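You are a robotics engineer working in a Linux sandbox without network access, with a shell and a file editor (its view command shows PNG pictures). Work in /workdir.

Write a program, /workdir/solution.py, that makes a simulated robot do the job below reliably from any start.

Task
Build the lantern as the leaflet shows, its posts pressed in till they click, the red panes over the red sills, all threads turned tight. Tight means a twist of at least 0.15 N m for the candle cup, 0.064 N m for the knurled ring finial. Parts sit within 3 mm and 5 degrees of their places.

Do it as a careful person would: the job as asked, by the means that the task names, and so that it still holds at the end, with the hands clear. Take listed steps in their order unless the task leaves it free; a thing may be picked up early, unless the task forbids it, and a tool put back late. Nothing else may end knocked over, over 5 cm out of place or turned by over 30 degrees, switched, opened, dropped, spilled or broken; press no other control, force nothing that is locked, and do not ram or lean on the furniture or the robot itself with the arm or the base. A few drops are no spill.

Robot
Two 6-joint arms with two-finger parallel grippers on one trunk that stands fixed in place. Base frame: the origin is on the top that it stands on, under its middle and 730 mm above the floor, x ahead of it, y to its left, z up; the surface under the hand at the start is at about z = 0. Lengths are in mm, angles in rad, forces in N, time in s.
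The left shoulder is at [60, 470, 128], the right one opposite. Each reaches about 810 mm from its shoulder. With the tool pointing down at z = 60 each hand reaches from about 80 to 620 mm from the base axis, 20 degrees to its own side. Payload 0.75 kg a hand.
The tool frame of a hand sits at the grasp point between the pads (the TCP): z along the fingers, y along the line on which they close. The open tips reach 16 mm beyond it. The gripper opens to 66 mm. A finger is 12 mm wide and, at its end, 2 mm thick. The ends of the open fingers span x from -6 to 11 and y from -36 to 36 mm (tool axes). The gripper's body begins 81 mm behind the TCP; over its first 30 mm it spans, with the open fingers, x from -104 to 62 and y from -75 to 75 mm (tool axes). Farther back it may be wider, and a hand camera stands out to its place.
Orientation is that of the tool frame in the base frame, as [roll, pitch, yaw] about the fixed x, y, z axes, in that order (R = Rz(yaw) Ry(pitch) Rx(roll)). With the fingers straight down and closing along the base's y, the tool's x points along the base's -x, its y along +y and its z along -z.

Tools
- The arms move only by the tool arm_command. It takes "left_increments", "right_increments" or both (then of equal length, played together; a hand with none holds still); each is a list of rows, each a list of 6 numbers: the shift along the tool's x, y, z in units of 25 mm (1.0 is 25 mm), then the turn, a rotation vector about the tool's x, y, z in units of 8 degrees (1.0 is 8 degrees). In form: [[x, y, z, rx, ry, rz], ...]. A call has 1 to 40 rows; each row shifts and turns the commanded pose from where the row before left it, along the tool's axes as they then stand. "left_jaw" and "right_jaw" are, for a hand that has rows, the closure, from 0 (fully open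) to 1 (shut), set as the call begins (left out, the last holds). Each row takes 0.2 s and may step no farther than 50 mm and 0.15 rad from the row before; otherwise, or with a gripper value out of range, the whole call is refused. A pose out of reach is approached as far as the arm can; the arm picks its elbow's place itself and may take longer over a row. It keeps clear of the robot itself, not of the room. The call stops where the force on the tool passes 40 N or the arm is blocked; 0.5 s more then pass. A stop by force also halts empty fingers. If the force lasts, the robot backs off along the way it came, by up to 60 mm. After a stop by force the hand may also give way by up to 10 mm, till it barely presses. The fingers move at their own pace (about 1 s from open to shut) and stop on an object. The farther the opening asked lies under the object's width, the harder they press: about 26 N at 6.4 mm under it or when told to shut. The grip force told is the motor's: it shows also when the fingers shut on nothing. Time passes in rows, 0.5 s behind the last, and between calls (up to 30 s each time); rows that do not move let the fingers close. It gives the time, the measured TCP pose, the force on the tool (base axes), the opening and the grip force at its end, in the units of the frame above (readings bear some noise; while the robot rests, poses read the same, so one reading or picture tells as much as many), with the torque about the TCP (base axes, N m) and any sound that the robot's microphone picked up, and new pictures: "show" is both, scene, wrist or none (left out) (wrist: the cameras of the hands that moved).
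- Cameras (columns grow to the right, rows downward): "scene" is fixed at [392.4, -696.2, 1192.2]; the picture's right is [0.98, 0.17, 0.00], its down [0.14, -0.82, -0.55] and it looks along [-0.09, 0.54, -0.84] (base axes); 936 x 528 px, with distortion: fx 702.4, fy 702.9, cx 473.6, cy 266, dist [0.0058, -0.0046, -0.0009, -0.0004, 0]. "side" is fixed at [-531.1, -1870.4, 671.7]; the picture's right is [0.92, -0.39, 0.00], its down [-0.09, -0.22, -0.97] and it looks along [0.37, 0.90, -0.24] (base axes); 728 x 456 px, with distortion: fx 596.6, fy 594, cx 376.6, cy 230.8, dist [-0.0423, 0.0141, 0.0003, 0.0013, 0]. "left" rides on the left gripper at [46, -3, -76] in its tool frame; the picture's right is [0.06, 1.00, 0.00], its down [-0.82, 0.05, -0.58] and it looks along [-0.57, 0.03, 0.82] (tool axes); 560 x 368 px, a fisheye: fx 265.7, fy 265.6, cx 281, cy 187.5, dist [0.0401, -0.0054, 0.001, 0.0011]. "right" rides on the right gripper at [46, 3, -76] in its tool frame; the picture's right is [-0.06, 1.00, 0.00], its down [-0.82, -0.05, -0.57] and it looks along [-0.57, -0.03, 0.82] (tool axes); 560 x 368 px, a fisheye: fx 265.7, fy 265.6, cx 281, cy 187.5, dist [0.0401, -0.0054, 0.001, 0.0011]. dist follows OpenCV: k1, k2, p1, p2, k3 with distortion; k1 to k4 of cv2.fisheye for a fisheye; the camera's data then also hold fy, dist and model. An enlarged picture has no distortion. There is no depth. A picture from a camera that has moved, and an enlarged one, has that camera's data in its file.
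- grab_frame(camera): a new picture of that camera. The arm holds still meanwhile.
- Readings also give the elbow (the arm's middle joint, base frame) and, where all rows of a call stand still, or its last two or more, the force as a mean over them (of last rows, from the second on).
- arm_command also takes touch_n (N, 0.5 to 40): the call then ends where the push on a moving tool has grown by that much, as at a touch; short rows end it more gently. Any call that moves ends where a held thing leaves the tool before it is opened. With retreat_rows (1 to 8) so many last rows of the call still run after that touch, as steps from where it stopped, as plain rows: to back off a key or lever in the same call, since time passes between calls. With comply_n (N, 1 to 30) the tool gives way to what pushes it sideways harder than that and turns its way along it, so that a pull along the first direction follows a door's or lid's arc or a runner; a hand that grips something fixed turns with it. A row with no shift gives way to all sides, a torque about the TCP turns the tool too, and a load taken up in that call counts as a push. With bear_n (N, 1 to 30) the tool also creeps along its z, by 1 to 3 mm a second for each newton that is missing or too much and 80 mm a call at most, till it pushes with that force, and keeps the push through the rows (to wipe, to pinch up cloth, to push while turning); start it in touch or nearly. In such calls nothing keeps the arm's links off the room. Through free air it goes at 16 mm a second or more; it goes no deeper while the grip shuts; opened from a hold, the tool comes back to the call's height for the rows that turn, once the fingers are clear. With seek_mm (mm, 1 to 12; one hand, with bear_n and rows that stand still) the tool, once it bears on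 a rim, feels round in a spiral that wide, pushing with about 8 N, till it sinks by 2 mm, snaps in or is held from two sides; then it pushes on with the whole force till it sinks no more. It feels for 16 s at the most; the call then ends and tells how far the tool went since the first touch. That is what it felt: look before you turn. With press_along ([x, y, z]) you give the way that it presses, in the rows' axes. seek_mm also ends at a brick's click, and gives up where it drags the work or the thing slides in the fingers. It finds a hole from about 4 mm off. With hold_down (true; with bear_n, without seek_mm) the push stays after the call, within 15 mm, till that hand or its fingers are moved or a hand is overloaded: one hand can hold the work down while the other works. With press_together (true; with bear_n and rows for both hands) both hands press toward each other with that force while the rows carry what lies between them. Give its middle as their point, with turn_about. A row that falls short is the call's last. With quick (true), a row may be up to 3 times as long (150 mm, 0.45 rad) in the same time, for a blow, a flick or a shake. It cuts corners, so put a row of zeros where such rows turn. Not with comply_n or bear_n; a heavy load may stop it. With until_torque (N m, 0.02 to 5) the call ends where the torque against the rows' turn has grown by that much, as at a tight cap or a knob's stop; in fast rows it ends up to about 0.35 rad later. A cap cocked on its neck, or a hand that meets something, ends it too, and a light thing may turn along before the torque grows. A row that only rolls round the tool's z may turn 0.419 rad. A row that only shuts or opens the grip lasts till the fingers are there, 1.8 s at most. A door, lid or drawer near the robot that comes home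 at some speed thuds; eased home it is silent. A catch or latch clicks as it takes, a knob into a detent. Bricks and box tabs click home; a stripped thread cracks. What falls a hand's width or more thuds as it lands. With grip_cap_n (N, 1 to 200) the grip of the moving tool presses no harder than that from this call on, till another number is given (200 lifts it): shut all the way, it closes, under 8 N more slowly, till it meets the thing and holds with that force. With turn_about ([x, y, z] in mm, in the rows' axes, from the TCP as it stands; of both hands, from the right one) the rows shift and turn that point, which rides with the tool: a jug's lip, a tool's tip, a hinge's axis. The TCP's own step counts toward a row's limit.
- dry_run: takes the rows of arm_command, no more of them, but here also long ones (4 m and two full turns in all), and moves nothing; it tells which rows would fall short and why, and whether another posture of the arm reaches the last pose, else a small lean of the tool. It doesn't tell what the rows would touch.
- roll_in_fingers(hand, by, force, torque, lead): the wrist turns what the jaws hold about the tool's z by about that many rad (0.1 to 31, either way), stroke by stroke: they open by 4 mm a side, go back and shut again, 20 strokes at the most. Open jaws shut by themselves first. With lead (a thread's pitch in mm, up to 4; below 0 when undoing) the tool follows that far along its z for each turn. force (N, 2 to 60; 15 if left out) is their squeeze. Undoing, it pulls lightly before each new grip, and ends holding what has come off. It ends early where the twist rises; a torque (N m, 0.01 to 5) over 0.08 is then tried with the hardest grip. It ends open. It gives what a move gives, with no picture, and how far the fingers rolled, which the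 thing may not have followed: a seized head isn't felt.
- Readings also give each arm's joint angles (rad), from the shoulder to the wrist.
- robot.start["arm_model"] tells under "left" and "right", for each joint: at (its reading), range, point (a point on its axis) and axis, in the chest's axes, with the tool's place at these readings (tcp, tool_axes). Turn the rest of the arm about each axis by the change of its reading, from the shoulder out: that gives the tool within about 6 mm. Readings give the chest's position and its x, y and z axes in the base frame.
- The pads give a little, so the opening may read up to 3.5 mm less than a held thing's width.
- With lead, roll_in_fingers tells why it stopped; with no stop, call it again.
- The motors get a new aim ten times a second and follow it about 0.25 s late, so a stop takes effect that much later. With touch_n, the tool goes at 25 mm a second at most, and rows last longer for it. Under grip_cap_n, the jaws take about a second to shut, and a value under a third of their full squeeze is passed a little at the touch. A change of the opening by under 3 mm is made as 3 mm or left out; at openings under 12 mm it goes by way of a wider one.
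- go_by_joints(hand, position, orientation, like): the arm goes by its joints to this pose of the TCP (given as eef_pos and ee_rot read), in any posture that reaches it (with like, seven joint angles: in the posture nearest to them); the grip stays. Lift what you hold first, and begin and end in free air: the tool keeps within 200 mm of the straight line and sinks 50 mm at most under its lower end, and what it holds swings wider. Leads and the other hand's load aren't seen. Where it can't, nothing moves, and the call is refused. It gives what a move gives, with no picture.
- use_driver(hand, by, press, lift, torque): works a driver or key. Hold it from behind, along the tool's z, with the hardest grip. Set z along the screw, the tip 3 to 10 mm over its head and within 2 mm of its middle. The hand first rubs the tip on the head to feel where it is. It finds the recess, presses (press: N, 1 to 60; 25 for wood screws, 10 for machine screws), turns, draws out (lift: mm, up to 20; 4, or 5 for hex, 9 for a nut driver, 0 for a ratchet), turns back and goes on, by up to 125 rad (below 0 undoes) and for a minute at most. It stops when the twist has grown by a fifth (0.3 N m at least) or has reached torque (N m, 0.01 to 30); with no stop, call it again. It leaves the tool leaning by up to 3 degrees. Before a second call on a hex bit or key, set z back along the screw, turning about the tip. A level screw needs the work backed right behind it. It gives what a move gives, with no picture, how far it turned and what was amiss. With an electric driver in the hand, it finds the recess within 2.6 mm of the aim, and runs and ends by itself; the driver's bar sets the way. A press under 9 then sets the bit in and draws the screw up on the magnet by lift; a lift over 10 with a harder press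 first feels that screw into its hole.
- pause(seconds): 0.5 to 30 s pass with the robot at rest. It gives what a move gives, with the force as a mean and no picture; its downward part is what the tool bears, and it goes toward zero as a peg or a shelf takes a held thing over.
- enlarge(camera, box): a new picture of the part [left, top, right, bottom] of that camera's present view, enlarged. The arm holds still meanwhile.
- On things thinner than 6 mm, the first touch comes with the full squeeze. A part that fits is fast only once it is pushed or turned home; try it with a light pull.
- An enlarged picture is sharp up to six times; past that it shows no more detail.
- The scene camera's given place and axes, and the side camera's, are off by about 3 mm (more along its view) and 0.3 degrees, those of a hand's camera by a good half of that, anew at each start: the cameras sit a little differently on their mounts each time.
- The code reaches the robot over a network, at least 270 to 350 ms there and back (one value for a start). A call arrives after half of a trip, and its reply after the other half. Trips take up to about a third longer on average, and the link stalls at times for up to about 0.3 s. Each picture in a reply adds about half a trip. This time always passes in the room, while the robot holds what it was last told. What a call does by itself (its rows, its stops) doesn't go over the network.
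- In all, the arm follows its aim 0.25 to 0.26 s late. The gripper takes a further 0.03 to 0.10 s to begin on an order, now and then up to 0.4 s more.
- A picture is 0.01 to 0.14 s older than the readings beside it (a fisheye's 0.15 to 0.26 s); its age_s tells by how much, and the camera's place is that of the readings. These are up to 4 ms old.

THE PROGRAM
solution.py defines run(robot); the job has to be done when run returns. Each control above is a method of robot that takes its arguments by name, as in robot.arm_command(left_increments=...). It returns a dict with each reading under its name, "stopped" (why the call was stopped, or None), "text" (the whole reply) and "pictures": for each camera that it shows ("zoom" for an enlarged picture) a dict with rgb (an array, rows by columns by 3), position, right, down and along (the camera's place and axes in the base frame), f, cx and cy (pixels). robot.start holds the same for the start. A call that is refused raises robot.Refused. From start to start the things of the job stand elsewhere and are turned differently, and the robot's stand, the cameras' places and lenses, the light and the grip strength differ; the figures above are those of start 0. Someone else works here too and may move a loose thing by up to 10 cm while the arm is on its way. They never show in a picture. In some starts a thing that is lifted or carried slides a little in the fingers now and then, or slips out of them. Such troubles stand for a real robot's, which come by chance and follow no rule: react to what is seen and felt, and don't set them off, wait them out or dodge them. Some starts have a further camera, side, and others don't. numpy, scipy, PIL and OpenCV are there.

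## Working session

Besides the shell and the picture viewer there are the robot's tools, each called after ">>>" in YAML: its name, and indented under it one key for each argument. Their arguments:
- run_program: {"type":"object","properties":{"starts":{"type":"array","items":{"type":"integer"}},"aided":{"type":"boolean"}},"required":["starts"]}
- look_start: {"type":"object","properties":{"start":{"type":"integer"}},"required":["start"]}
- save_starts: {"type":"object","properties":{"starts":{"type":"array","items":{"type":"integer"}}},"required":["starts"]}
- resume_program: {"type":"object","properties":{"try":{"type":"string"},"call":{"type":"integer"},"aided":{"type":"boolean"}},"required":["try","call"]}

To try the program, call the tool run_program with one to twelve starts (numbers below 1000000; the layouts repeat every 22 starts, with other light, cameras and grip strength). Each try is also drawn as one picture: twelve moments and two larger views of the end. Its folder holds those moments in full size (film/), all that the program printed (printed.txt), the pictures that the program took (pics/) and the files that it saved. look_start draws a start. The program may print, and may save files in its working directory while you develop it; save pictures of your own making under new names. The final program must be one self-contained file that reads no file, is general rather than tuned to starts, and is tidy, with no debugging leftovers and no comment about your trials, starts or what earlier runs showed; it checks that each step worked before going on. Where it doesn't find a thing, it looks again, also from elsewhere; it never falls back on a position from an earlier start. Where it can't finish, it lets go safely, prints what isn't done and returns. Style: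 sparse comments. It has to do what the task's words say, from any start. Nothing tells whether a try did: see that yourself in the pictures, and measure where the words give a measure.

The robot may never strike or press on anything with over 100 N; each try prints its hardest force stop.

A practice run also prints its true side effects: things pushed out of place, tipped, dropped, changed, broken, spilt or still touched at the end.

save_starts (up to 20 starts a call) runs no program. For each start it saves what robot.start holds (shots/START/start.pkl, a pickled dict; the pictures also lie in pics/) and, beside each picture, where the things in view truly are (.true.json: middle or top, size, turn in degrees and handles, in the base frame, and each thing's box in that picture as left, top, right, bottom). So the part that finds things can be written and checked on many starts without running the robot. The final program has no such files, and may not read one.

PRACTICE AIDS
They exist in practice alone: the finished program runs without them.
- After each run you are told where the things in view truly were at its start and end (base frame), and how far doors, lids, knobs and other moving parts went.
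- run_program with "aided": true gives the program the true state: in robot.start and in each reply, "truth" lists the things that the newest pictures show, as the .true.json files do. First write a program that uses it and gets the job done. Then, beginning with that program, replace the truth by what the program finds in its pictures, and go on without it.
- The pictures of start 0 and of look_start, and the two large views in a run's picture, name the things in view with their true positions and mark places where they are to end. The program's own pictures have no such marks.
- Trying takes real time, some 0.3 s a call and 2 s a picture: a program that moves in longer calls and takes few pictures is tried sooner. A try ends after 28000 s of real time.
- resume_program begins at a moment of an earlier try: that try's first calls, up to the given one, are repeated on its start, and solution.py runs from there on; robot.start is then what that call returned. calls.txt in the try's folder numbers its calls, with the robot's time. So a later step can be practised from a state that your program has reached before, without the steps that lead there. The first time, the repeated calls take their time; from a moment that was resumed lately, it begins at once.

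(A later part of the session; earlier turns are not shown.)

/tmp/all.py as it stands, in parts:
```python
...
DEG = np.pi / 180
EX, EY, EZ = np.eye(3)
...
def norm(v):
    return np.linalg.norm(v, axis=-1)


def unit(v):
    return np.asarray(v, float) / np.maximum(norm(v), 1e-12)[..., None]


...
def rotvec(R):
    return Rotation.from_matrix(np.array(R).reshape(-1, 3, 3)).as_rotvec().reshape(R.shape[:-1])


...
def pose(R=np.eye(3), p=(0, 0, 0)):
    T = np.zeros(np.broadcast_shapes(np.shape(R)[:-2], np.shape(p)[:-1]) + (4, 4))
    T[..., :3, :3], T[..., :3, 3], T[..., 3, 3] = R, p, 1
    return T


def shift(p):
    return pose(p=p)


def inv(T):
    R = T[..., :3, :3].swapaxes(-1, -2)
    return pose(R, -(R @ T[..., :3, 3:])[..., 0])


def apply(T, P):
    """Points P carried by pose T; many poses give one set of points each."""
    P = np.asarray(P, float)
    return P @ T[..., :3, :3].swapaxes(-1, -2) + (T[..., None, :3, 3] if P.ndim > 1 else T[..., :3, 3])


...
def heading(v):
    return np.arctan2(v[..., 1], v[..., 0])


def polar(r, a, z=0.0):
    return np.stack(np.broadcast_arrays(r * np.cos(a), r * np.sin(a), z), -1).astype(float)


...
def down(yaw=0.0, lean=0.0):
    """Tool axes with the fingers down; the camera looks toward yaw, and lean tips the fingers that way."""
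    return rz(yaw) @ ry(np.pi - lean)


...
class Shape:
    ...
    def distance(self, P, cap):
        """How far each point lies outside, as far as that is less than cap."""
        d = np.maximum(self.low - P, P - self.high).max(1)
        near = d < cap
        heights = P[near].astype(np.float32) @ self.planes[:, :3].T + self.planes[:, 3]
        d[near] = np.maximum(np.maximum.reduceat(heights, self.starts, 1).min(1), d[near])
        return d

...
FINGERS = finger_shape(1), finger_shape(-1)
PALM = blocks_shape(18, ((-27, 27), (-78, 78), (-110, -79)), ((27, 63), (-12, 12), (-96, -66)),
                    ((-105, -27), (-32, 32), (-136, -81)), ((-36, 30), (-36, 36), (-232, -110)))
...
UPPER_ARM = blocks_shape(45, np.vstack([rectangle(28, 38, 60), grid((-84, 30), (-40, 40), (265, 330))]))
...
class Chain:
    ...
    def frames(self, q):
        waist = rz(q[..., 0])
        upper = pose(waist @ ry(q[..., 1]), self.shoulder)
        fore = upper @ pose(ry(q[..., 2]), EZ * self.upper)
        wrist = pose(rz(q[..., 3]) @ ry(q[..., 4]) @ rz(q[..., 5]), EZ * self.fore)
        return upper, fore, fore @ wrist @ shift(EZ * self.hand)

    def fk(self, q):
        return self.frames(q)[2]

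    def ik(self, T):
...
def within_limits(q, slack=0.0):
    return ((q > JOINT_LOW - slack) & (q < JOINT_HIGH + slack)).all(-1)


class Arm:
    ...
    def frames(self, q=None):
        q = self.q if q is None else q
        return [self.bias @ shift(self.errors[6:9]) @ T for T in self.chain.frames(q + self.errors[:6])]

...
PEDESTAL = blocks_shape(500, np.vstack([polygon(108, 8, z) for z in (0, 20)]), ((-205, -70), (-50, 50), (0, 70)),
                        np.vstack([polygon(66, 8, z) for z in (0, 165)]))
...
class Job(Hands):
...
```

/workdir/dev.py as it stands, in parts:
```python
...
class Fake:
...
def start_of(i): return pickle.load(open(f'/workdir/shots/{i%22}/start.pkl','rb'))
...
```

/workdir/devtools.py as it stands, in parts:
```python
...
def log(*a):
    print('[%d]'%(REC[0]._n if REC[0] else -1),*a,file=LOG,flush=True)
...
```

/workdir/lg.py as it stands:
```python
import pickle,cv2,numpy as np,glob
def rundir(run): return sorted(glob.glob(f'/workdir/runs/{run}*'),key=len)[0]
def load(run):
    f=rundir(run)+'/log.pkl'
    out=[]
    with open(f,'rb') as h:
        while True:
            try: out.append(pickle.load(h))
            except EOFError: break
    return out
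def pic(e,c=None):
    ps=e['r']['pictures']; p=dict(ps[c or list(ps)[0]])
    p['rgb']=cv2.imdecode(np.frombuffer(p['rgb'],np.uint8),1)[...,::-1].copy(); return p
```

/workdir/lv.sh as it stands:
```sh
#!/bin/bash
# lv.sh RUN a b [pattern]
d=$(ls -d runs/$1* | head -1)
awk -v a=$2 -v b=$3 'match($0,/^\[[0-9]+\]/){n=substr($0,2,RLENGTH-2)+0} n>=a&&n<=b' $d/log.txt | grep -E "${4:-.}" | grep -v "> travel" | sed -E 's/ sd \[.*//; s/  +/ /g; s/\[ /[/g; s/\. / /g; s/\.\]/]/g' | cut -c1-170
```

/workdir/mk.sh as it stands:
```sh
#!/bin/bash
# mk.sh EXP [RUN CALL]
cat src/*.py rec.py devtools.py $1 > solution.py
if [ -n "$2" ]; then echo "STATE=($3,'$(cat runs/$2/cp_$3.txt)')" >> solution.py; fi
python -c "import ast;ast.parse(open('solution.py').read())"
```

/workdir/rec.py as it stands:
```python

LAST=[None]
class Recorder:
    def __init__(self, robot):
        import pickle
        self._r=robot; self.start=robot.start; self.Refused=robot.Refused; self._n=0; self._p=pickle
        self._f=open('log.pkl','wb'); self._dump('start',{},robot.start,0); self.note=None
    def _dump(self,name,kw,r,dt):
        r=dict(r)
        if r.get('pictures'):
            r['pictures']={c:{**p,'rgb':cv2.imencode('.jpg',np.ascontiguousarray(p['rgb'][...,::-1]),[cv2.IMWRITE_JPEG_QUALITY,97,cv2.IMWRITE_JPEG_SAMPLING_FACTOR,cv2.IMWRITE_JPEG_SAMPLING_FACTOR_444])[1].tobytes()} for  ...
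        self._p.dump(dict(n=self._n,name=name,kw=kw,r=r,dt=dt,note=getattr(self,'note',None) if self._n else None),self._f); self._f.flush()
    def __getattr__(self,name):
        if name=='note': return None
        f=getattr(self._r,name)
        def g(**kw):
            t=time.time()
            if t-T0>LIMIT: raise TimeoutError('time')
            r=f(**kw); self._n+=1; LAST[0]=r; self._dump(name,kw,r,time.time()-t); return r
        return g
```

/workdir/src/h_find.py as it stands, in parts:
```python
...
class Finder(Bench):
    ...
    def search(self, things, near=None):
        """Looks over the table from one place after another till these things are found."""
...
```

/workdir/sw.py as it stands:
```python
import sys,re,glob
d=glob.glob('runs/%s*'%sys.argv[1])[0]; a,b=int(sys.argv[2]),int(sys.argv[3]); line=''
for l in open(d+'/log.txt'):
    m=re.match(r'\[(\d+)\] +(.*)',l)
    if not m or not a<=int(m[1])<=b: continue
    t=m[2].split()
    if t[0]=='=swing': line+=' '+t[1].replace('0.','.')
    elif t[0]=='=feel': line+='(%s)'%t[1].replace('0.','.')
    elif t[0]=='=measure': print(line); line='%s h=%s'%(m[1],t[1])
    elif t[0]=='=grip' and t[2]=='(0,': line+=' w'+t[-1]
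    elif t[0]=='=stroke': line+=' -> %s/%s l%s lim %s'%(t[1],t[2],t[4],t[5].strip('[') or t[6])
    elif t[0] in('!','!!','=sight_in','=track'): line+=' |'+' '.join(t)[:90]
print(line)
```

```bash
cd /workdir && python sw.py 018_start37 190 300 | cut -c1-420; ./lv.sh 018_start37 228 276 "swing|feel|settle|look|fit" | cut -c1-110; for r in 35 36 38 40 45 47 50; do python sw.py 018_start$r 0 330 | tail -2 | cut -c1-160; done
```

```text
 .04 .07 .04 .04 .04 .03 .03 .04 -> 18/18 l0 lim 0.21 -.04
201 h=0.40 w42.4 .01 .08 .04 .04 .21(.17) .39(.37) -> 6/18 l0 lim 0.21 -.00
217 h=0.09 w42.1 .25(.26) -> 1/18 l0 lim 0.21 |=sight_in candle cup False [-0. -0.1 0.1 -0. 0. -0. ] |=sight_in candle cup False [-0. -0.1 0.1 -0. 0. -0. ] |=sight_in candle cup False [-0. -0.1 0.1 -0. 0. -0. ] |! trouble in verify the candle cup does not sit in its place |! trouble in mount the candle cup does not sit in its place |=track [ 3. -3.9 0. 0. 0. -12.6] |=sight_in candle cup True [ 0. 0. -0. -0.1 -0. -0. 
238 h=0.00 .00 .01 .02 -.01 .05 -.01 -.03
248 h=0.06 w42.8 .13 .45(.36) -> 2/18 l0 lim 0.21 -.05 |! trouble in tighten the candle cup is not where it was |! trouble in screw_down the candle cup is not where it was |! trouble in mount the candle cup is not where it was |=track [ 4.6 -2.2 0. 0. 0. -18.8] |=sight_in candle cup True [ 0. -0. -0.1 -0.2 -0. 0. ]
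265 h=0.09 .05 .06 .01 .02 .03 .02 -.06
275 h=0.08 w42.3 .14 .12 -> 2/18 l0 lim 0.23 -.04 |! trouble in tighten the candle cup is not where it was |! trouble in screw_down the candle cup is not where it was |! trouble in mount the candle cup is not where it was |=track [ 9.5 3.8 0. 0. 0. -26.4] |=sight_in candle cup True [ 0. -0. -0.1 -0.2 -0. -0. ]
289 h=-0.00 -.00 .02 .02 .02 -.00 .02 -.02
299 h=0.05
[228] fit BASE score 0.21/0.20 n 1055 x [-0.9 0.1 -1.1 -0.1 0 -0 ]
[228] fit BASE score 0.24/0.22 n 1070 x [-0.2 0.8 -3.7 0.1 -0.1 -0.5]
[228] look left zoom 0.21/0.20 UNPLACED corr [0 0 0 0 0 0]
[228] fit CUP score 0.89/0.85 n 269 x [0.5 0.4 -0.3 0.2 -0.1 0 ]
[230] fit BASE score 0.24/0.23 n 981 x [-0.3 -0.6 1.2 -0.3 -0.2 -0.5]
[230] fit BASE score 0.24/0.22 n 989 x [-0.8 -0.7 1 -0.3 -0.6 -0.4]
[230] look left zoom 0.24/0.23 UNPLACED corr [0 0 0 0 0 0]
[230] fit CUP score 0.90/0.80 n 288 x [3.2 -3.9 -0.1 -0.3 0.1 0.1]
[232] fit BASE score 0.22/0.20 n 948 x [0.9 0.8 -0.4 -0.1 -0.4 0.4]
[232] fit BASE score 0.23/0.20 n 971 x [3.9 0.7 2.6 -0.2 0.1 0.2]
[232] look left zoom 0.22/0.20 UNPLACED corr [0 0 0 0 0 0]
[232] fit CUP score 0.91/0.80 n 293 x [2.7 -4.6 0.3 -0.1 0.4 0.2]
[233] look left 0.79/0.63 corr [1.7 0.8 0.5 0 0.1 0 ]
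[233] fit BASE score 0.38/0.33 n 425 x [-0.8 0.7 -0 0 -0 -0.7]
[235] look left 0.87/0.75 corr [-0.2 -0 2.1 0.2 -0.1 0 ]
[235] fit BASE score 0.76/0.67 n 398 x [0.7 -4.6 0.8 0.1 0.1 -12.6]
[236] fit BASE score 0.88/0.85 n 1089 x [1 0.4 1.7 -0 0.1 0 ]
[236] look left zoom 0.88/0.85 corr [-0.9 -0.3 -1.7 -0 -0.1 -0 ]
[236] fit CUP score 0.90/0.80 n 296 x [0 0.1 0.1 -0.1 -0 -0.1]
[238] fit BASE score 0.86/0.81 n 417 x [0.7 -1.1 1 -0 0 -0.1]
[238] look left 0.86/0.81 corr [-0.7 1.1 -0.9 -0 -0 0.1]
[238] fit CUP score 0.81/0.73 n 147 x [0.1 -0.1 0 0 0 0 ]
[240] =swing 0.00 w 62.6 [3 -3 -1]
[241] =swing 0.01 w 62.6 [-3 3 -0]
[242] =swing 0.02 w 62.6 [-6 6 -1]
[243] =swing -0.01 w 62.6 [4 -5 1]
[244] =swing 0.05 w 62.6 [4 -4 -2]
[245] =swing -0.01 w 62.6 [4 -4 -2]
[247] =swing -0.03 w 62.6 [4 -5 -1]
[248] fit BASE score 0.86/0.81 n 445 x [-0.2 0 -0.2 -0.1 -0 0.1]
[248] look left 0.86/0.81 corr [0.1 -0 0.1 0.1 0 -0.1]
[248] fit CUP score 0.89/0.80 n 172 x [0.1 -0 0.1 0.1 0.1 -0 ]
[249] settle calls 1 left [-0.4 -0.2 0.1 0.1 0.2 0.1]
[251] =swing 0.13 w 41.7 [0 -2 10]
[252] =swing 0.45 w 42.1 [-6 4 0]
[255] =feel 0.36
[257] =swing -0.05 w 62.2 [3 -3 -2]
[258] fit BASE score 0.40/0.33 n 443 x [1.5 1.7 0 -0 0 -0.8]
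[258] fit BASE score 0.49/0.40 n 450 x [1.8 1.6 -0.1 0 0.2 -2 ]
[258] look left 0.49/0.40 UNPLACED corr [0 0 0 0 0 0]
[258] fit CUP score 0.84/0.79 n 174 x [1.5 1.3 0.1 -0.2 0.1 -0 ]
[261] look left 0.76/0.64 corr [-0.1 0.2 1.4 -0.2 -0 -0 ]
[261] fit BASE score 0.82/0.74 n 456 x [2 0.9 1.2 -0 -0 -6.3]
[263] fit BASE score 0.90/0.76 n 948 x [0.6 -0 -0.2 -0.1 0 -0.1]
[263] look left zoom 0.90/0.76 corr [-0.5 0 0.1 0.1 -0 0.1]
[263] fit CUP score 0.91/0.82 n 298 x [-0 0.1 -0 -0.2 -0 0 ]
[265] fit BASE score 0.83/0.75 n 410 x [0.4 -1.1 1 -0 -0 -0.1]
[265] look left 0.83/0.75 corr [-0.4 1.2 -1 0 0 0.1]
[265] fit CUP score 0.84/0.73 n 147 x [0.1 -0.1 0.2 -0 0 -0 ]
[267] =swing 0.05 w 62.0 [-4 4 -1]
[268] =swing 0.06 w 62.0 [-3 4 0]
[269] =swing 0.01 w 62.0 [-1 2 -0]
[270] =swing 0.02 w 62.0 [2 -3 1]
[271] =swing 0.03 w 62.0 [4 -7 -0]
[272] =swing 0.02 w 62.0 [3 -6 -1]
[274] =swing -0.06 w 62.0 [5 -5 -1]
[275] fit BASE score 0.85/0.77 n 428 x [-0.2 -0 -0.2 -0.1 -0 -0.1]
[275] look left 0.85/0.77 corr [0.2 0 0.2 0.1 0 0.1]
[275] fit CUP score 0.87/0.79 n 176 x [0 -0.1 -0 0.2 0 0 ]
[276] settle calls 1 left [0.5 -0.2 -0.8 -0.3 0.1 0.1]
196 h=0.21 w42.2 .01 .04 .08 .22 .55(.50) -> 5/18 l0 lim 0.22 -.04
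208 h=-0.07 w42.8 .32(.32) -> 1/18 l0 lim 0.22 |=sight_in candle cup True [ 0.1 -0. 0.1 -0.2 -0.2 -0. ] |=track [ 1.9 -0.4 0. 0. 0. -1.7] |=sight_in candle True
255 h=0.29 w42.2 .05 .07 .06 .18 .31(.24) -> 5/18 l0 lim 0.21 .01
268 h=0.08 w42.9 .13 .39(.38) -> 2/18 l0 lim 0.21 |=sight_in candle cup True [ 0. 0.1 0.1 0. -0.1 -0. ] |=track [ 1.2 2.8 0. 0. 0. -2.6] |=sight_in candle True 
217 h=0.26 w42.3 .02 .06 .05 .13 .28(.26) -> 5/18 l0 lim 0.21 -.03
229 h=0.04 w42.7 .02 .36(.37) -> 2/18 l0 lim 0.21 |=sight_in candle cup True [ 0. 0.1 0.1 -0. -0.2 0. ] |=track [ 0. -0. 0. 0. 0. 0.] |=sight_in candle True [ 0
197 h=0.28 w42.2 .04 .04 .10 .23(.24) -> 4/18 l0 lim 0.21 -.00
211 h=0.15 w42.2 .47(.40) -> 1/18 l0 lim 0.21 |=sight_in candle cup True [ 0. -0.1 0.1 -0.2 -0.2 -0. ] |=track [-0. -0. 0. 0. 0. -0.] |=sight_in candle True [-0
272 h=0.30 w42.0 .03 .04 -.01 .04 .09 .28(.26) -> 6/18 l0 lim 0.23 -.04
286 h=0.07 w42.5 .37(.37) -> 1/18 l0 lim 0.23 |=sight_in candle cup True [ 0. 0. -0. 0.1 -0.1 0. ] |=track [ 0. -0. 0. 0. 0. 0.] |! trouble in approach the cand
226 h=0.27 w42.2 .06 .07 .03 .06 .05 .14 .29(.29) -> 7/18 l0 lim 0.21 -.03
241 h=-0.08 w42.7 .02 .36(.33) -> 2/18 l0 lim 0.21 |=sight_in candle cup True [ 0. 0.1 -0.1 0.1 0.1 0. ] |=track [ 1.5 2.7 0. 0. 0. -0.6] |! trouble in approach
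218 h=0.35 w42.2 .03 .04 .06 .05 .19 .41(.38) -> 6/18 l0 lim 0.21 .02
231 h=0.09 w41.9 .33(.32) -> 1/18 l0 lim 0.21 |=sight_in candle cup True [ 0.1 0. 0.1 0. -0.2 -0. ] |=track [-0. -0. 0. 0. 0. -0.] |! trouble in take the right 
```

```bash
cd /workdir && cat st.py; python st.py 018 pane 111.5 F | cut -c1-200 | head -70
```

```text
import re,glob,sys,numpy as np
rows=[]
for d in sorted(glob.glob('runs/%s*'%sys.argv[1])):
    S=[];tk=''
    for l in open(d+'/log.txt'):
        m=re.match(r'\[(\d+)\] +SEEN ([a-z ]+) \[(.*?)\] \+- \[(.*?)\] from \[(.*?)\] F \[(.*?)\]',l)
        if m: S.append([int(m[1])]+[np.array(m[k].split(),float) for k in (3,4,5,6)])
        m=re.match(r'\[(\d+)\] +=take ([a-z ]+) (left|right) lean (\d+) w (\d+)',l)
        if m: tk=m[3][0]+m[4]+('e' if int(m[5])>50 else '')
        m=re.match(r'\[(\d+)\] +=enters ([a-z ]+) (True|False)',l)
        if m and re.search(sys.argv[2],m[2]):
            k=max(i for i,s in enumerate(S[:-1]) if s[1][2]>float(sys.argv[3])) if any(s[1][2]>float(sys.argv[3]) for s in S[:-1]) else None
            if k is not None: rows.append((d[-2:],m[2][0],tk,m[3][0],S[k],S[k+1:]))
        if m: S=[]
f=lambda a:' '.join('%g'%x for x in a)
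for r in rows:
    if len(sys.argv)<5 or r[3]==sys.argv[4]: print(r[0],r[4][0],r[1],r[2],r[3],'[',f(r[4][1]),'] sx',r[4][2][0],'from',f(r[4][3]),*['-> %s F %s'%(f(s[1][:3]),f(s[4])) for s in r[5]])
34 608 b r50 F [ 0.3 -0 114.8 -0.2 0.3 -0.3 ] sx 0.3 from -0.3 0.8 -0.5 -> 1.2 -1.1 102.9 F -2 -8 1
35 467 r l30 F [ -0.1 -0.1 113.7 -0.3 0.3 0.1 ] sx 0.5 from 0.8 0.3 -0.5 -> -1.6 -1.5 99.3 F -3 3 4
35 608 b r60 F [ 0 0 115.9 -0.2 -0.5 0 ] sx 0.4 from -0.7 0.5 -0.5 -> 1.1 -1.3 102.8 F -2 -2 5
35 635 b r60 F [ 0.3 -0.2 115 -0 -0.3 -0.2 ] sx 0.5 from -0.8 0.3 -0.5 -> 1.4 -1.1 98.2 F -3 -8 0
35 717 b r50 F [ -0.5 0.3 114.5 0.4 0.1 0.5 ] sx 0.4 from 0.4 -0.7 -0.5 -> 1.2 1.5 99.3 F -6 -9 -1
36 559 r l50 F [ 0.3 -0.2 116.4 -0.3 0.2 0.4 ] sx 0.6 from 0.8 -0.4 -0.5 -> -0.2 -1.2 99.2 F -2 2 4
36 641 r r20 F [ -0.6 0.3 113.6 -0.2 0.5 0.1 ] sx 0.4 from 0.7 0.5 -0.5 -> -0.7 0.6 98.7 F 1 1 1
36 719 b r40 F [ 0.4 0.2 114.7 -0.3 -0.4 0 ] sx 0.5 from -0.7 0.5 -0.5 -> 2 -0.7 101.9 F -2 1 8
36 747 b r40 F [ 0.2 -0.2 114.6 -0.6 -0.8 -0.1 ] sx 0.5 from -0.7 0.5 -0.5 -> 0.8 -2 99.3 F -3 -4 1
36 761 b r40 F [ -1 -0.3 116.3 -0.4 -0.7 0.1 ] sx 0.5 from -0.7 0.5 -0.5 -> -0.6 -1.5 99.3 F -2 -3 2
36 784 b r40 F [ 0.5 -0.9 114 -0.3 -0.5 0 ] sx 0.5 from -0.7 0.5 -0.5 -> 1 -2.1 99.8 F -3 -8 -0
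36 861 b r40 F [ 0.5 0.3 114.4 0.6 0 0.2 ] sx 0.3 from 0.2 -0.8 -0.5 -> 2.3 0.2 98.5 F -4 -6 0
37 774 b r50 F [ -0 0.7 115.5 0.1 0.8 -0.5 ] sx 0.3 from -0.5 0.7 -0.5 -> -3.2 3.8 92.5 F -2 -1 -0
37 874 b r40 F [ 0.6 -0.6 115.1 -0 -0.2 -0.6 ] sx 0.4 from 0.4 -0.8 -0.5 -> 0.8 0.7 97.9 F -2 -1 1 -> 0.4 0.7 87.7 F 4 5 1
37 889 b r40 F [ 0.3 -0.1 114.3 0.1 -0.5 -0.5 ] sx 0.4 from 0.4 -0.8 -0.5 -> 0.4 1 98.5 F -2 -2 1
38 506 r l30 F [ -0.3 0 114 0.2 0 0.8 ] sx 0.5 from 0.8 -0.4 -0.5 -> -2.1 -2.2 101.3 F -2 0 4
38 516 r l30 F [ 0.5 -0.1 113.6 -0.8 0.2 -0.2 ] sx 0.5 from 0.8 0.2 -0.5 -> 1.3 -1.2 98.4 F -2 1 2
39 519 b l60 F [ 0.1 0.4 115 -0.8 0.4 0.2 ] sx 0.5 from -0.6 -0.7 -0.5 -> 0.1 1.7 100.4 F -2 4 3
39 611 b r60 F [ -0.4 0.5 113.4 0.3 -0.2 -0.2 ] sx 0.4 from -0.4 0.8 -0.5 -> 0 -1.8 100.6 F -1 -4 1
40 490 r l40 F [ 0.1 -0.1 114.5 -0.3 0.2 0.2 ] sx 0.5 from 0.8 0.3 -0.5 -> 0.9 -1.1 98.7 F -3 2 2
40 497 r l40 F [ -0.3 0.1 114.3 -0.1 0.1 0.1 ] sx 0.6 from 0.8 -0.4 -0.5 -> -0.8 -1.1 98.6 F -3 3 4
40 504 r l40 F [ -0.6 -0.3 113.6 0 0.1 0.2 ] sx 0.6 from 0.8 0.3 -0.5 -> -1.4 -1.4 99.2 F -0 0 1
40 511 r l40 F [ 1.5 -0.4 115.2 -0.2 -0.2 0.4 ] sx 0.6 from 0.8 -0.3 -0.5 -> 2.5 -2.5 102.4 F -2 1 6
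40 690 b r40 F [ 0.2 -0.1 115.6 -0.3 0.3 0.5 ] sx 0.4 from 0.4 -0.7 -0.5 -> 1.4 1.1 98.5 F -1 -3 0
45 605 r l50 F [ 0.6 -0.2 115.7 -0 -0.4 -0 ] sx 0.6 from 0.8 0.2 -0.5 -> 1 -1 98.6 F -2 2 3
46 693 b r50 F [ -0.4 -0.3 116.9 0.3 -0.1 0.4 ] sx 0.4 from 0.5 -0.7 -0.5 -> 1.9 1.1 98.3 F -3 -3 1
47 669 r r20 F [ 0.5 -0.1 115.7 0.5 0.7 -0.3 ] sx 0.5 from 0.6 0.6 -0.5 -> -1.2 1.3 98.4 F -4 -3 3
47 804 r r20 F [ -0.4 0.3 113.3 -1.1 -0 -0.1 ] sx 0.2 from 0.1 0.9 -0.5 -> -1.7 -1 98 F -1 -3 1
47 847 b r40 F [ 0 -0.2 115.1 -0.1 0 0 ] sx 0.4 from 0.5 -0.7 -0.5 -> 0.2 0.2 99.2 F -3 -3 -2
50 674 b r40 F [ 2.5 -29.9 121.4 -14.7 -1.6 -1.2 ] sx 0.4 from -0.7 0.5 -0.5 -> 10.7 5.4 38.8 F 1 -0 2 -> 2.6 0.7 24.1 F -2 0 0 -> 2.8 1.6 23.5 F 3 0 -3 -> 2.9 0.2 23.7 F 2 1 -1 -> 1.3 0.4 19.3 F -3 -
50 766 b r40 F [ 2.3 -30 123.7 -14.9 -1.5 -0.8 ] sx 0.4 from -0.7 0.5 -0.5 -> 6.9 5.1 36.5 F 1 0 2 -> 3.8 -0.8 23.8 F -2 0 0 -> 5.2 -4.2 21.5 F 1 1 -2 -> 4.2 -1.9 27.9 F -1 0 -4 -> -8.5 -6.6 22.6 F -2
51 369 r l40 F [ 0.3 0.1 115.5 -0.2 0.5 0.4 ] sx 0.5 from 0.8 -0.4 -0.5 -> -0.7 -1.2 99.5 F -4 2 4
51 379 r l40 F [ 0.5 0.3 114.6 -0.7 0.3 -0.2 ] sx 0.6 from 0.8 0.2 -0.5 -> -0.5 -1.5 99.1 F -4 3 2
51 550 b r50 F [ 0.5 -0.4 116.4 0.4 -0.1 -0.1 ] sx 0.4 from 0.4 -0.8 -0.5 -> 5.6 -2.4 88.6 F -4 -5 -1
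51 595 b r50 F [ -0 0.3 116.9 0.2 0.1 -0.2 ] sx 0.3 from -0.2 -0.8 -0.5 -> 1.6 0.3 98.9 F -4 -5 2
51 605 b r50 F [ 0.4 -1 115 0.1 -0 0.9 ] sx 0.4 from 0.4 -0.8 -0.5 -> 5.6 -3.7 90.2 F -4 -4 -1
51 649 b r50 F [ 0.7 0.6 115.8 0.2 -0.5 0.5 ] sx 0.4 from 0.6 -0.6 -0.5 -> 1.5 1.5 102.9 F -6 -6 2
```

```bash
cd /workdir && export OMP_NUM_THREADS=1 OPENBLAS_NUM_THREADS=1 && cat > exp13.py <<'E'

LIMIT=900
def body(robot):
    j=Job(robot); rng=np.random.default_rng(int(robot.start['left_eef_pos'][0]*10)); out=[]
    t0=time.time()
    while time.time()-t0<420:
        arm=j.arms[rng.integers(2)]; side=np.sign(arm.chain.shoulder[1])
        at=arm.chain.shoulder*[1,1,0]+polar(rng.uniform(100,280),-side*rng.uniform(-.4,1.7),rng.uniform(10,70))
        T=pose(down(heading(at-arm.chain.shoulder)+rng.uniform(-2.6,2.6),rng.uniform(-40,45)*DEG),at); q=arm.chain.ik(T)
        if not within_limits(q): continue
        d=PEDESTAL.distance(apply(inv(arm.foot)@T,PALM.points),200).min()
        if d>45 or d<-10: continue
        up=arm.chain.ik(shift(unit((at-arm.chain.shoulder)*[1,1,0])*70+EZ*10)@T)
        Q=np.vstack([np.linspace(arm.q,up,17),np.linspace(up,q,25)[1:]]); F=arm.chain.fk(Q); D=inv(F[:-1])@F[1:]
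        rows=np.c_[D[:,:3,3]/25,rotvec(D[:,:3,:3])/(8*DEG)]
        try: r=robot.dry_run(**{arm.name+'_increments':rows.tolist()})
        except robot.Refused as e: log('refused',e); continue
        out.append((arm.name,Q,r['text']))
    pickle.dump(out,open('dry.pkl','wb')); print(len(out))
E
./mk.sh exp13.py; grep -h "robot's body\|meet" runs/*/log.txt | sort | uniq -c | sort -rn | head -5; python - <<'E'
from dev import *
n=0
for e in load('018_start50'):
    if 'meet' in e['r']['text']:
        n+=1
        if n<3: print(e['n'],[l for l in e['r']['text'].split('\n') if 'meet' in l])
E
```

```text
      1 [1311]    !! left stopped: stopped in row 3 (left hand): the arm was blocked (hand on the robot's body); the commanded pose is now the measured one heard: None
244 ["right hand out of reach, approached as far as the arm can: row 20 (row 20: the arm would meet the robot's body; short by 3.0 mm and 0.052 rad)"]
246 ["right hand out of reach, approached as far as the arm can: row 3 (row 3: the arm would meet the robot's body; short by 7.0 mm and 0.017 rad)"]
```

>>> run_program:
  starts: [0,1]

```text
start 0: the program ran to its end; ended at 252 s after 895 calls; force stops 0; side effects: none; picture: runs/019_start0/film.png
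truly, at the start (base frame, mm): red glass pane middle [281.0, -101.0, 60.0], turned -87.0 degrees; brass flower panel middle [286.0, -191.0, 60.0], turned -87.0 degrees; red glass pane middle [356.0, -97.0, 60.0], turned -87.0 degrees; brass flower panel middle [361.0, -187.0, 60.0], turned -87.0 degrees; red glass pane middle [430.0, -92.0, 60.0], turned -87.0 degrees; brass flower panel middle [436.0, -182.0, 60.0], turned -87.0 degrees; pillar candle middle [239.0, -332.0, 23.0], turned -111.0 degrees; crown ring middle [427.0, 286.0, 15.0], turned -87.0 degrees; lantern dome middle [380.0, 527.0, 55.0], turned -167.0 degrees; fluted post middle [235.0, 262.0, 73.0], turned -87.0 degrees; fluted post middle [232.0, 322.0, 73.0], turned -87.0 degrees; fluted post middle [228.0, 381.0, 73.0], turned -87.0 degrees; fluted post middle [300.0, 266.0, 73.0], turned -87.0 degrees; fluted post middle [297.0, 326.0, 73.0], turned -87.0 degrees; fluted post middle [293.0, 385.0, 73.0], turned -87.0 degrees; candle cup middle [90.0, 333.0, 15.0], turned 16.0 degrees
truly, at the end (base frame, mm): red glass pane middle [281.0, -101.0, 60.0], turned -87.0 degrees; brass flower panel middle [286.0, -191.0, 60.0], turned -87.0 degrees; red glass pane middle [356.0, -97.0, 60.0], turned -87.0 degrees; brass flower panel middle [361.0, -187.0, 60.0], turned -87.0 degrees; red glass pane middle [430.0, -92.0, 60.0], turned -87.0 degrees; brass flower panel middle [436.0, -182.0, 60.0], turned -87.0 degrees; pillar candle middle [239.0, -332.0, 23.0], turned -111.0 degrees; crown ring middle [427.0, 286.0, 15.0], turned -87.0 degrees; lantern dome middle [380.0, 527.0, 55.0], turned -167.0 degrees; fluted post middle [235.0, 262.0, 73.0], turned -87.0 degrees; fluted post middle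 [232.0, 322.0, 73.0], turned -87.0 degrees; fluted post middle [228.0, 381.0, 73.0], turned -87.0 degrees; fluted post middle [300.0, 266.0, 73.0], turned -87.0 degrees; fluted post middle [297.0, 326.0, 73.0], turned -87.0 degrees; fluted post middle [293.0, 385.0, 73.0], turned -87.0 degrees; candle cup middle [90.0, 333.0, 15.0], turned 16.0 degrees
895

start 1: the program ran to its end; ended at 270 s after 785 calls; force stops 0; side effects: none; picture: runs/019_start1/film.png
truly, at the start (base frame, mm): red glass pane middle [289.0, -181.0, 60.0], turned -91.0 degrees; brass flower panel middle [288.0, -271.0, 60.0], turned -91.0 degrees; red glass pane middle [364.0, -182.0, 60.0], turned -91.0 degrees; brass flower panel middle [363.0, -272.0, 60.0], turned -91.0 degrees; red glass pane middle [439.0, -183.0, 60.0], turned -91.0 degrees; brass flower panel middle [438.0, -273.0, 60.0], turned -91.0 degrees; pillar candle middle [230.0, -428.0, 18.0], turned 177.0 degrees; crown ring middle [464.0, 194.0, 15.0], turned -91.0 degrees; lantern dome middle [510.0, 395.0, 57.0], turned -47.0 degrees; fluted post middle [271.0, 184.0, 73.0], turned -91.0 degrees; fluted post middle [272.0, 244.0, 73.0], turned -91.0 degrees; fluted post middle [273.0, 304.0, 73.0], turned -91.0 degrees; fluted post middle [336.0, 183.0, 73.0], turned -91.0 degrees; fluted post middle [337.0, 243.0, 73.0], turned -91.0 degrees; fluted post middle [337.0, 303.0, 73.0], turned -91.0 degrees; candle cup middle [256.0, 443.0, 15.0], turned -81.0 degrees
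truly, at the end (base frame, mm): red glass pane middle [289.0, -181.0, 60.0], turned -91.0 degrees; brass flower panel middle [288.0, -271.0, 60.0], turned -91.0 degrees; red glass pane middle [364.0, -182.0, 60.0], turned -91.0 degrees; brass flower panel middle [363.0, -272.0, 60.0], turned -91.0 degrees; red glass pane middle [439.0, -183.0, 60.0], turned -91.0 degrees; brass flower panel middle [438.0, -273.0, 60.0], turned -91.0 degrees; pillar candle middle [230.0, -428.0, 18.0], turned 177.0 degrees; crown ring middle [464.0, 194.0, 15.0], turned -91.0 degrees; lantern dome middle [510.0, 395.0, 57.0], turned -47.0 degrees; fluted post middle [271.0, 184.0, 73.0], turned -91.0 degrees; fluted post middle [272.0, 244.0, 73.0], turned -91.0 degrees; fluted post middle [273.0, 304.0, 73.0], turned -91.0 degrees; fluted post middle [336.0, 183.0, 73.0], turned -91.0 degrees; fluted post middle [337.0, 243.0, 73.0], turned -91.0 degrees; fluted post middle [337.0, 303.0, 73.0], turned -91.0 degrees; candle cup middle [256.0, 443.0, 15.0], turned -81.0 degrees
785
```

```bash
cd /workdir && export OMP_NUM_THREADS=1 OPENBLAS_NUM_THREADS=1 && python - <<'E'
from dev import *
import re,collections
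D=sum([pickle.load(open(f'runs/019_start{i}/dry.pkl','rb')) for i in (0,1)],[])
print(collections.Counter(re.sub(r'[-\d.]+','#',re.sub(r'(\d+, )+','',t))[:230] for _,_,t in D).most_common(6))
j=Job(Fake(start_of(0))); X=[]
for name,Q,t in D:
    arm=j.arms[name=='right']; T=inv(arm.foot)@arm.chain.fk(Q[-1]); P=apply(T,PALM.points); d=PEDESTAL.distance(P,200); k=d.argmin()
    fr=arm.chain.frames(Q[-1]); du=UPPER_ARM.distance(apply(inv(fr[0])@fr[2],PALM.points),200).min()
    X.append(np.r_["meet" in t,d[k],PALM.points[k],norm(P[k,:2]),P[k,2],du,heading(P[k])*np.sign(arm.foot[1,3])])
X=np.array(X)
for lo in range(-10,45,5):
    m=(X[:,1]>=lo)&(X[:,1]<lo+5); print(lo,m.sum(),X[m,0].mean().round(2))
B=X[X[:,0]>0]; print(B[np.argsort(-B[:,1])[:14]].round(1))
E
```

```text
[('every row is in reach', 771), ("left hand would fall short: row # (row #: the arm would meet the robot's body; short by # mm and # rad; no clear posture reaches the last pose from here)", 263), ("left hand would fall short: row # (row #: the arm would meet the robot's body; short by # mm and # rad; no clear posture reaches the last pose from here; it does with the tool turned by [#] rad about the base axes)", 239), ("right hand would fall short: row # (row #: the arm would meet the robot's body; short by # mm and # rad; no clear posture reaches the last pose from here)", 235), ("right hand would fall short: row # (row #: the arm would meet the robot's body; short by # mm and # rad; no clear posture reaches the last pose from here; it does with the tool turned by [#] rad about the base axes)", 172)]
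-10 95 0.95
-5 127 0.91
0 138 0.88
5 143 0.86
10 153 0.8
15 142 0.73
20 155 0.51
25 169 0.38
30 169 0.27
35 194 0.16
40 195 0.06
[[  1.   44.2  27.   78.  -79.  111.3 108.9  80.    0.7]
 [  1.   43.8  63.  -12.  -66.  104.8 142.7  74.2  -0.3]
 [  1.   43.7  63.   12.  -66.  109.6 135.3  73.2   0.1]
 [  1.   43.2  63.  -12.  -66.  105.1 129.6  75.7   0.3]
 [  1.   42.  -27.   78.  -99.7 108.   85.3  66.5  -0.7]
 [  1.   41.7  27.  -78.  -79.  104.7 131.1  71.6  -1.4]
 [  1.   41.6  63.   12.  -66.  105.2 101.9  74.   -0.2]
 [  1.   41.5 -27.  -78.  -79.  105.5 102.3  70.4  -0.6]
 [  1.   41.2  27.   78.  -79.  103.5  99.2  78.1  -1.8]
 [  1.   40.9  63.  -12.  -66.  105.4 153.1  74.4  -0.9]
 [  1.   40.7  27.  -78.  -79.  101.9 147.1  68.7   0.5]
 [  1.   40.3 -27.  -78.  -79.  102.7  96.5  65.4   0.6]
 [  1.   39.8  27.   78.  -79.  104.  122.   75.   -0.1]
 [  1.   39.4 -27.   78.  -79.  105.1 114.6  56.1  -0.9]]
```

```bash
cd /workdir && export OMP_NUM_THREADS=1 OPENBLAS_NUM_THREADS=1 && cat > cal6.py <<'E'
from dev import *
import re
D=sum([pickle.load(open(f'runs/019_start{i}/dry.pkl','rb')) for i in (0,1)],[])
j=Job(Fake(start_of(0))); S=[]
for name,Q,t in D:
    arm=j.arms[name=='right']; m=re.search(r'\(row (\d+):',t)
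    for k,y in ([(int(m[1]),1),(int(m[1])-1,0)] if m else [(40,0)]):
        fr=arm.chain.frames(Q[k]); S.append((y,inv(arm.foot)@fr[2],inv(fr[0])@fr[2],Q[k],k))
y,T,U,QQ,K=map(np.array,zip(*S))
d=PEDESTAL.distance(apply(T,PALM.points).reshape(-1,3),200).reshape(len(T),-1).min(1)
if __name__=='__main__':
  print(np.percentile(d[y==1],[1,10,50,90,99,100]),np.percentile(K[y==1],[1,10,50,90]))
  def dist(p,n):
    C=p[:4*n].reshape(n,4); C=np.vstack([C,C*[1,-1,1,1]]); P=apply(T,C[:,:3]); z0,z1=p[4*n:]
    return (np.hypot(norm(P[...,:2]),P[...,2]-np.clip(P[...,2],z0,z1))-C[:,3]).min(1)
  for p in ([0,60,-95,110, 45,0,-80,110, -80,0,-110,100, 0,0,-150,100],[0,60,-95,110, 45,0,-80,110, -80,0,-110,100, 0,0,-150,100,0,33,0,90,0,30,-95,110]):
    n=len(p)//4; p=np.r_[p,20,130.]
    r=optimize.least_squares(lambda x:np.r_[np.maximum(dist(x,n)*(2*y-1)+.5,0),(x-p)*.02],p,loss='soft_l1'); e=dist(r.x,n)
    print(r.x[:-2].reshape(-1,4).round(),r.x[-2:],np.percentile(e[y==1],[50,90,99,100]),np.percentile(e[y==0],[0,1,10]))
E
python cal6.py
```

```text
[-1.84  9.69 24.58 41.21 52.78 60.71] [23. 28. 36. 40.]
[[  -1.   33.  -25.  135.]
 [  -3.   31.  -85.  156.]
 [-144.  103.  -99.   30.]
 [   0.    0. -150.  100.]] [20.   41.26] [-0.81  5.99 11.73 28.07] [-26.3  -14.44  -4.47]
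[[  -3.   33.  -73.  151.]
 [  60.   21. -121.  123.]
 [ -99.  -47. -129.  103.]
 [   0.    0. -150.  100.]
 [  -0.   34.  -20.  131.]
 [  -0.   30.  -95.  110.]] [18.39 41.91] [-0.83  5.98 10.72 14.57] [-26.87 -14.67  -4.69]
```

```bash
cd /workdir && export OMP_NUM_THREADS=1 OPENBLAS_NUM_THREADS=1 && python - <<'E'
from cal6 import *
F=np.vstack([FINGERS[0].points+EY*33,FINGERS[1].points-EY*33]); PP=PALM.points
groups={'fing':F,'slab':PP[(abs(PP[:,1])>37)],'cam':PP[PP[:,0]>31],'back':PP[PP[:,0]<-37],'motor':PP[(PP[:,2]<-137)]}
zs=np.arange(0,240,20); print(zs)
for g,P in groups.items():
    X=apply(T[y==0],P).reshape(-1,3); r=norm(X[:,:2])
    print(g,[int(r[(X[:,2]>z)&(X[:,2]<z+20)].min(initial=999)) for z in zs])
X=apply(T[y==0],F).reshape(-1,3); r=norm(X[:,:2]); h=np.abs(heading(X))
for z in (0,30,60): print(z,[int(r[(h>a)&(h<a+.2)&(X[:,2]>z)&(X[:,2]<z+30)].min(initial=999)) for a in np.arange(0,1.8,.2)])
H=np.vstack([F,PP]); X=apply(T,H); r=norm(X[...,:2]); z=X[...,2]
for c in (0,20,40,60):
    e=np.hypot(r,z-c).min(1); print(c,np.percentile(e[y==1],[1,10,50,90,99,100]),np.percentile(e[y==0],[0,1,10]))
E
```

```text
[  0  20  40  60  80 100 120 140 160 180 200 220]
fing [84, 85, 84, 76, 73, 64, 62, 68, 99, 999, 999, 999]
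slab [999, 999, 95, 77, 65, 55, 54, 54, 58, 70, 999, 999]
cam [154, 135, 127, 79, 66, 60, 53, 53, 69, 103, 999, 999]
back [141, 109, 99, 62, 61, 58, 57, 57, 49, 50, 51, 69]
motor [999, 999, 999, 999, 125, 110, 99, 94, 73, 56, 50, 44]
0 [91, 102, 103, 107, 101, 98, 85, 84, 99]
30 [95, 87, 100, 95, 99, 95, 84, 91, 100]
60 [76, 76, 91, 92, 91, 85, 75, 78, 89]
0 [101.33 112.34 124.35 132.75 138.26 142.85] [ 84.45 103.74 117.05]
20 [ 95.78 106.06 116.69 124.14 128.28 130.9 ] [ 84.3   97.12 109.59]
40 [ 86.35  99.24 110.02 117.06 120.25 122.55] [ 72.88  87.99 102.53]
60 [ 77.    91.13 103.9  111.8  115.94 117.91] [65.14 78.74 94.62]
```

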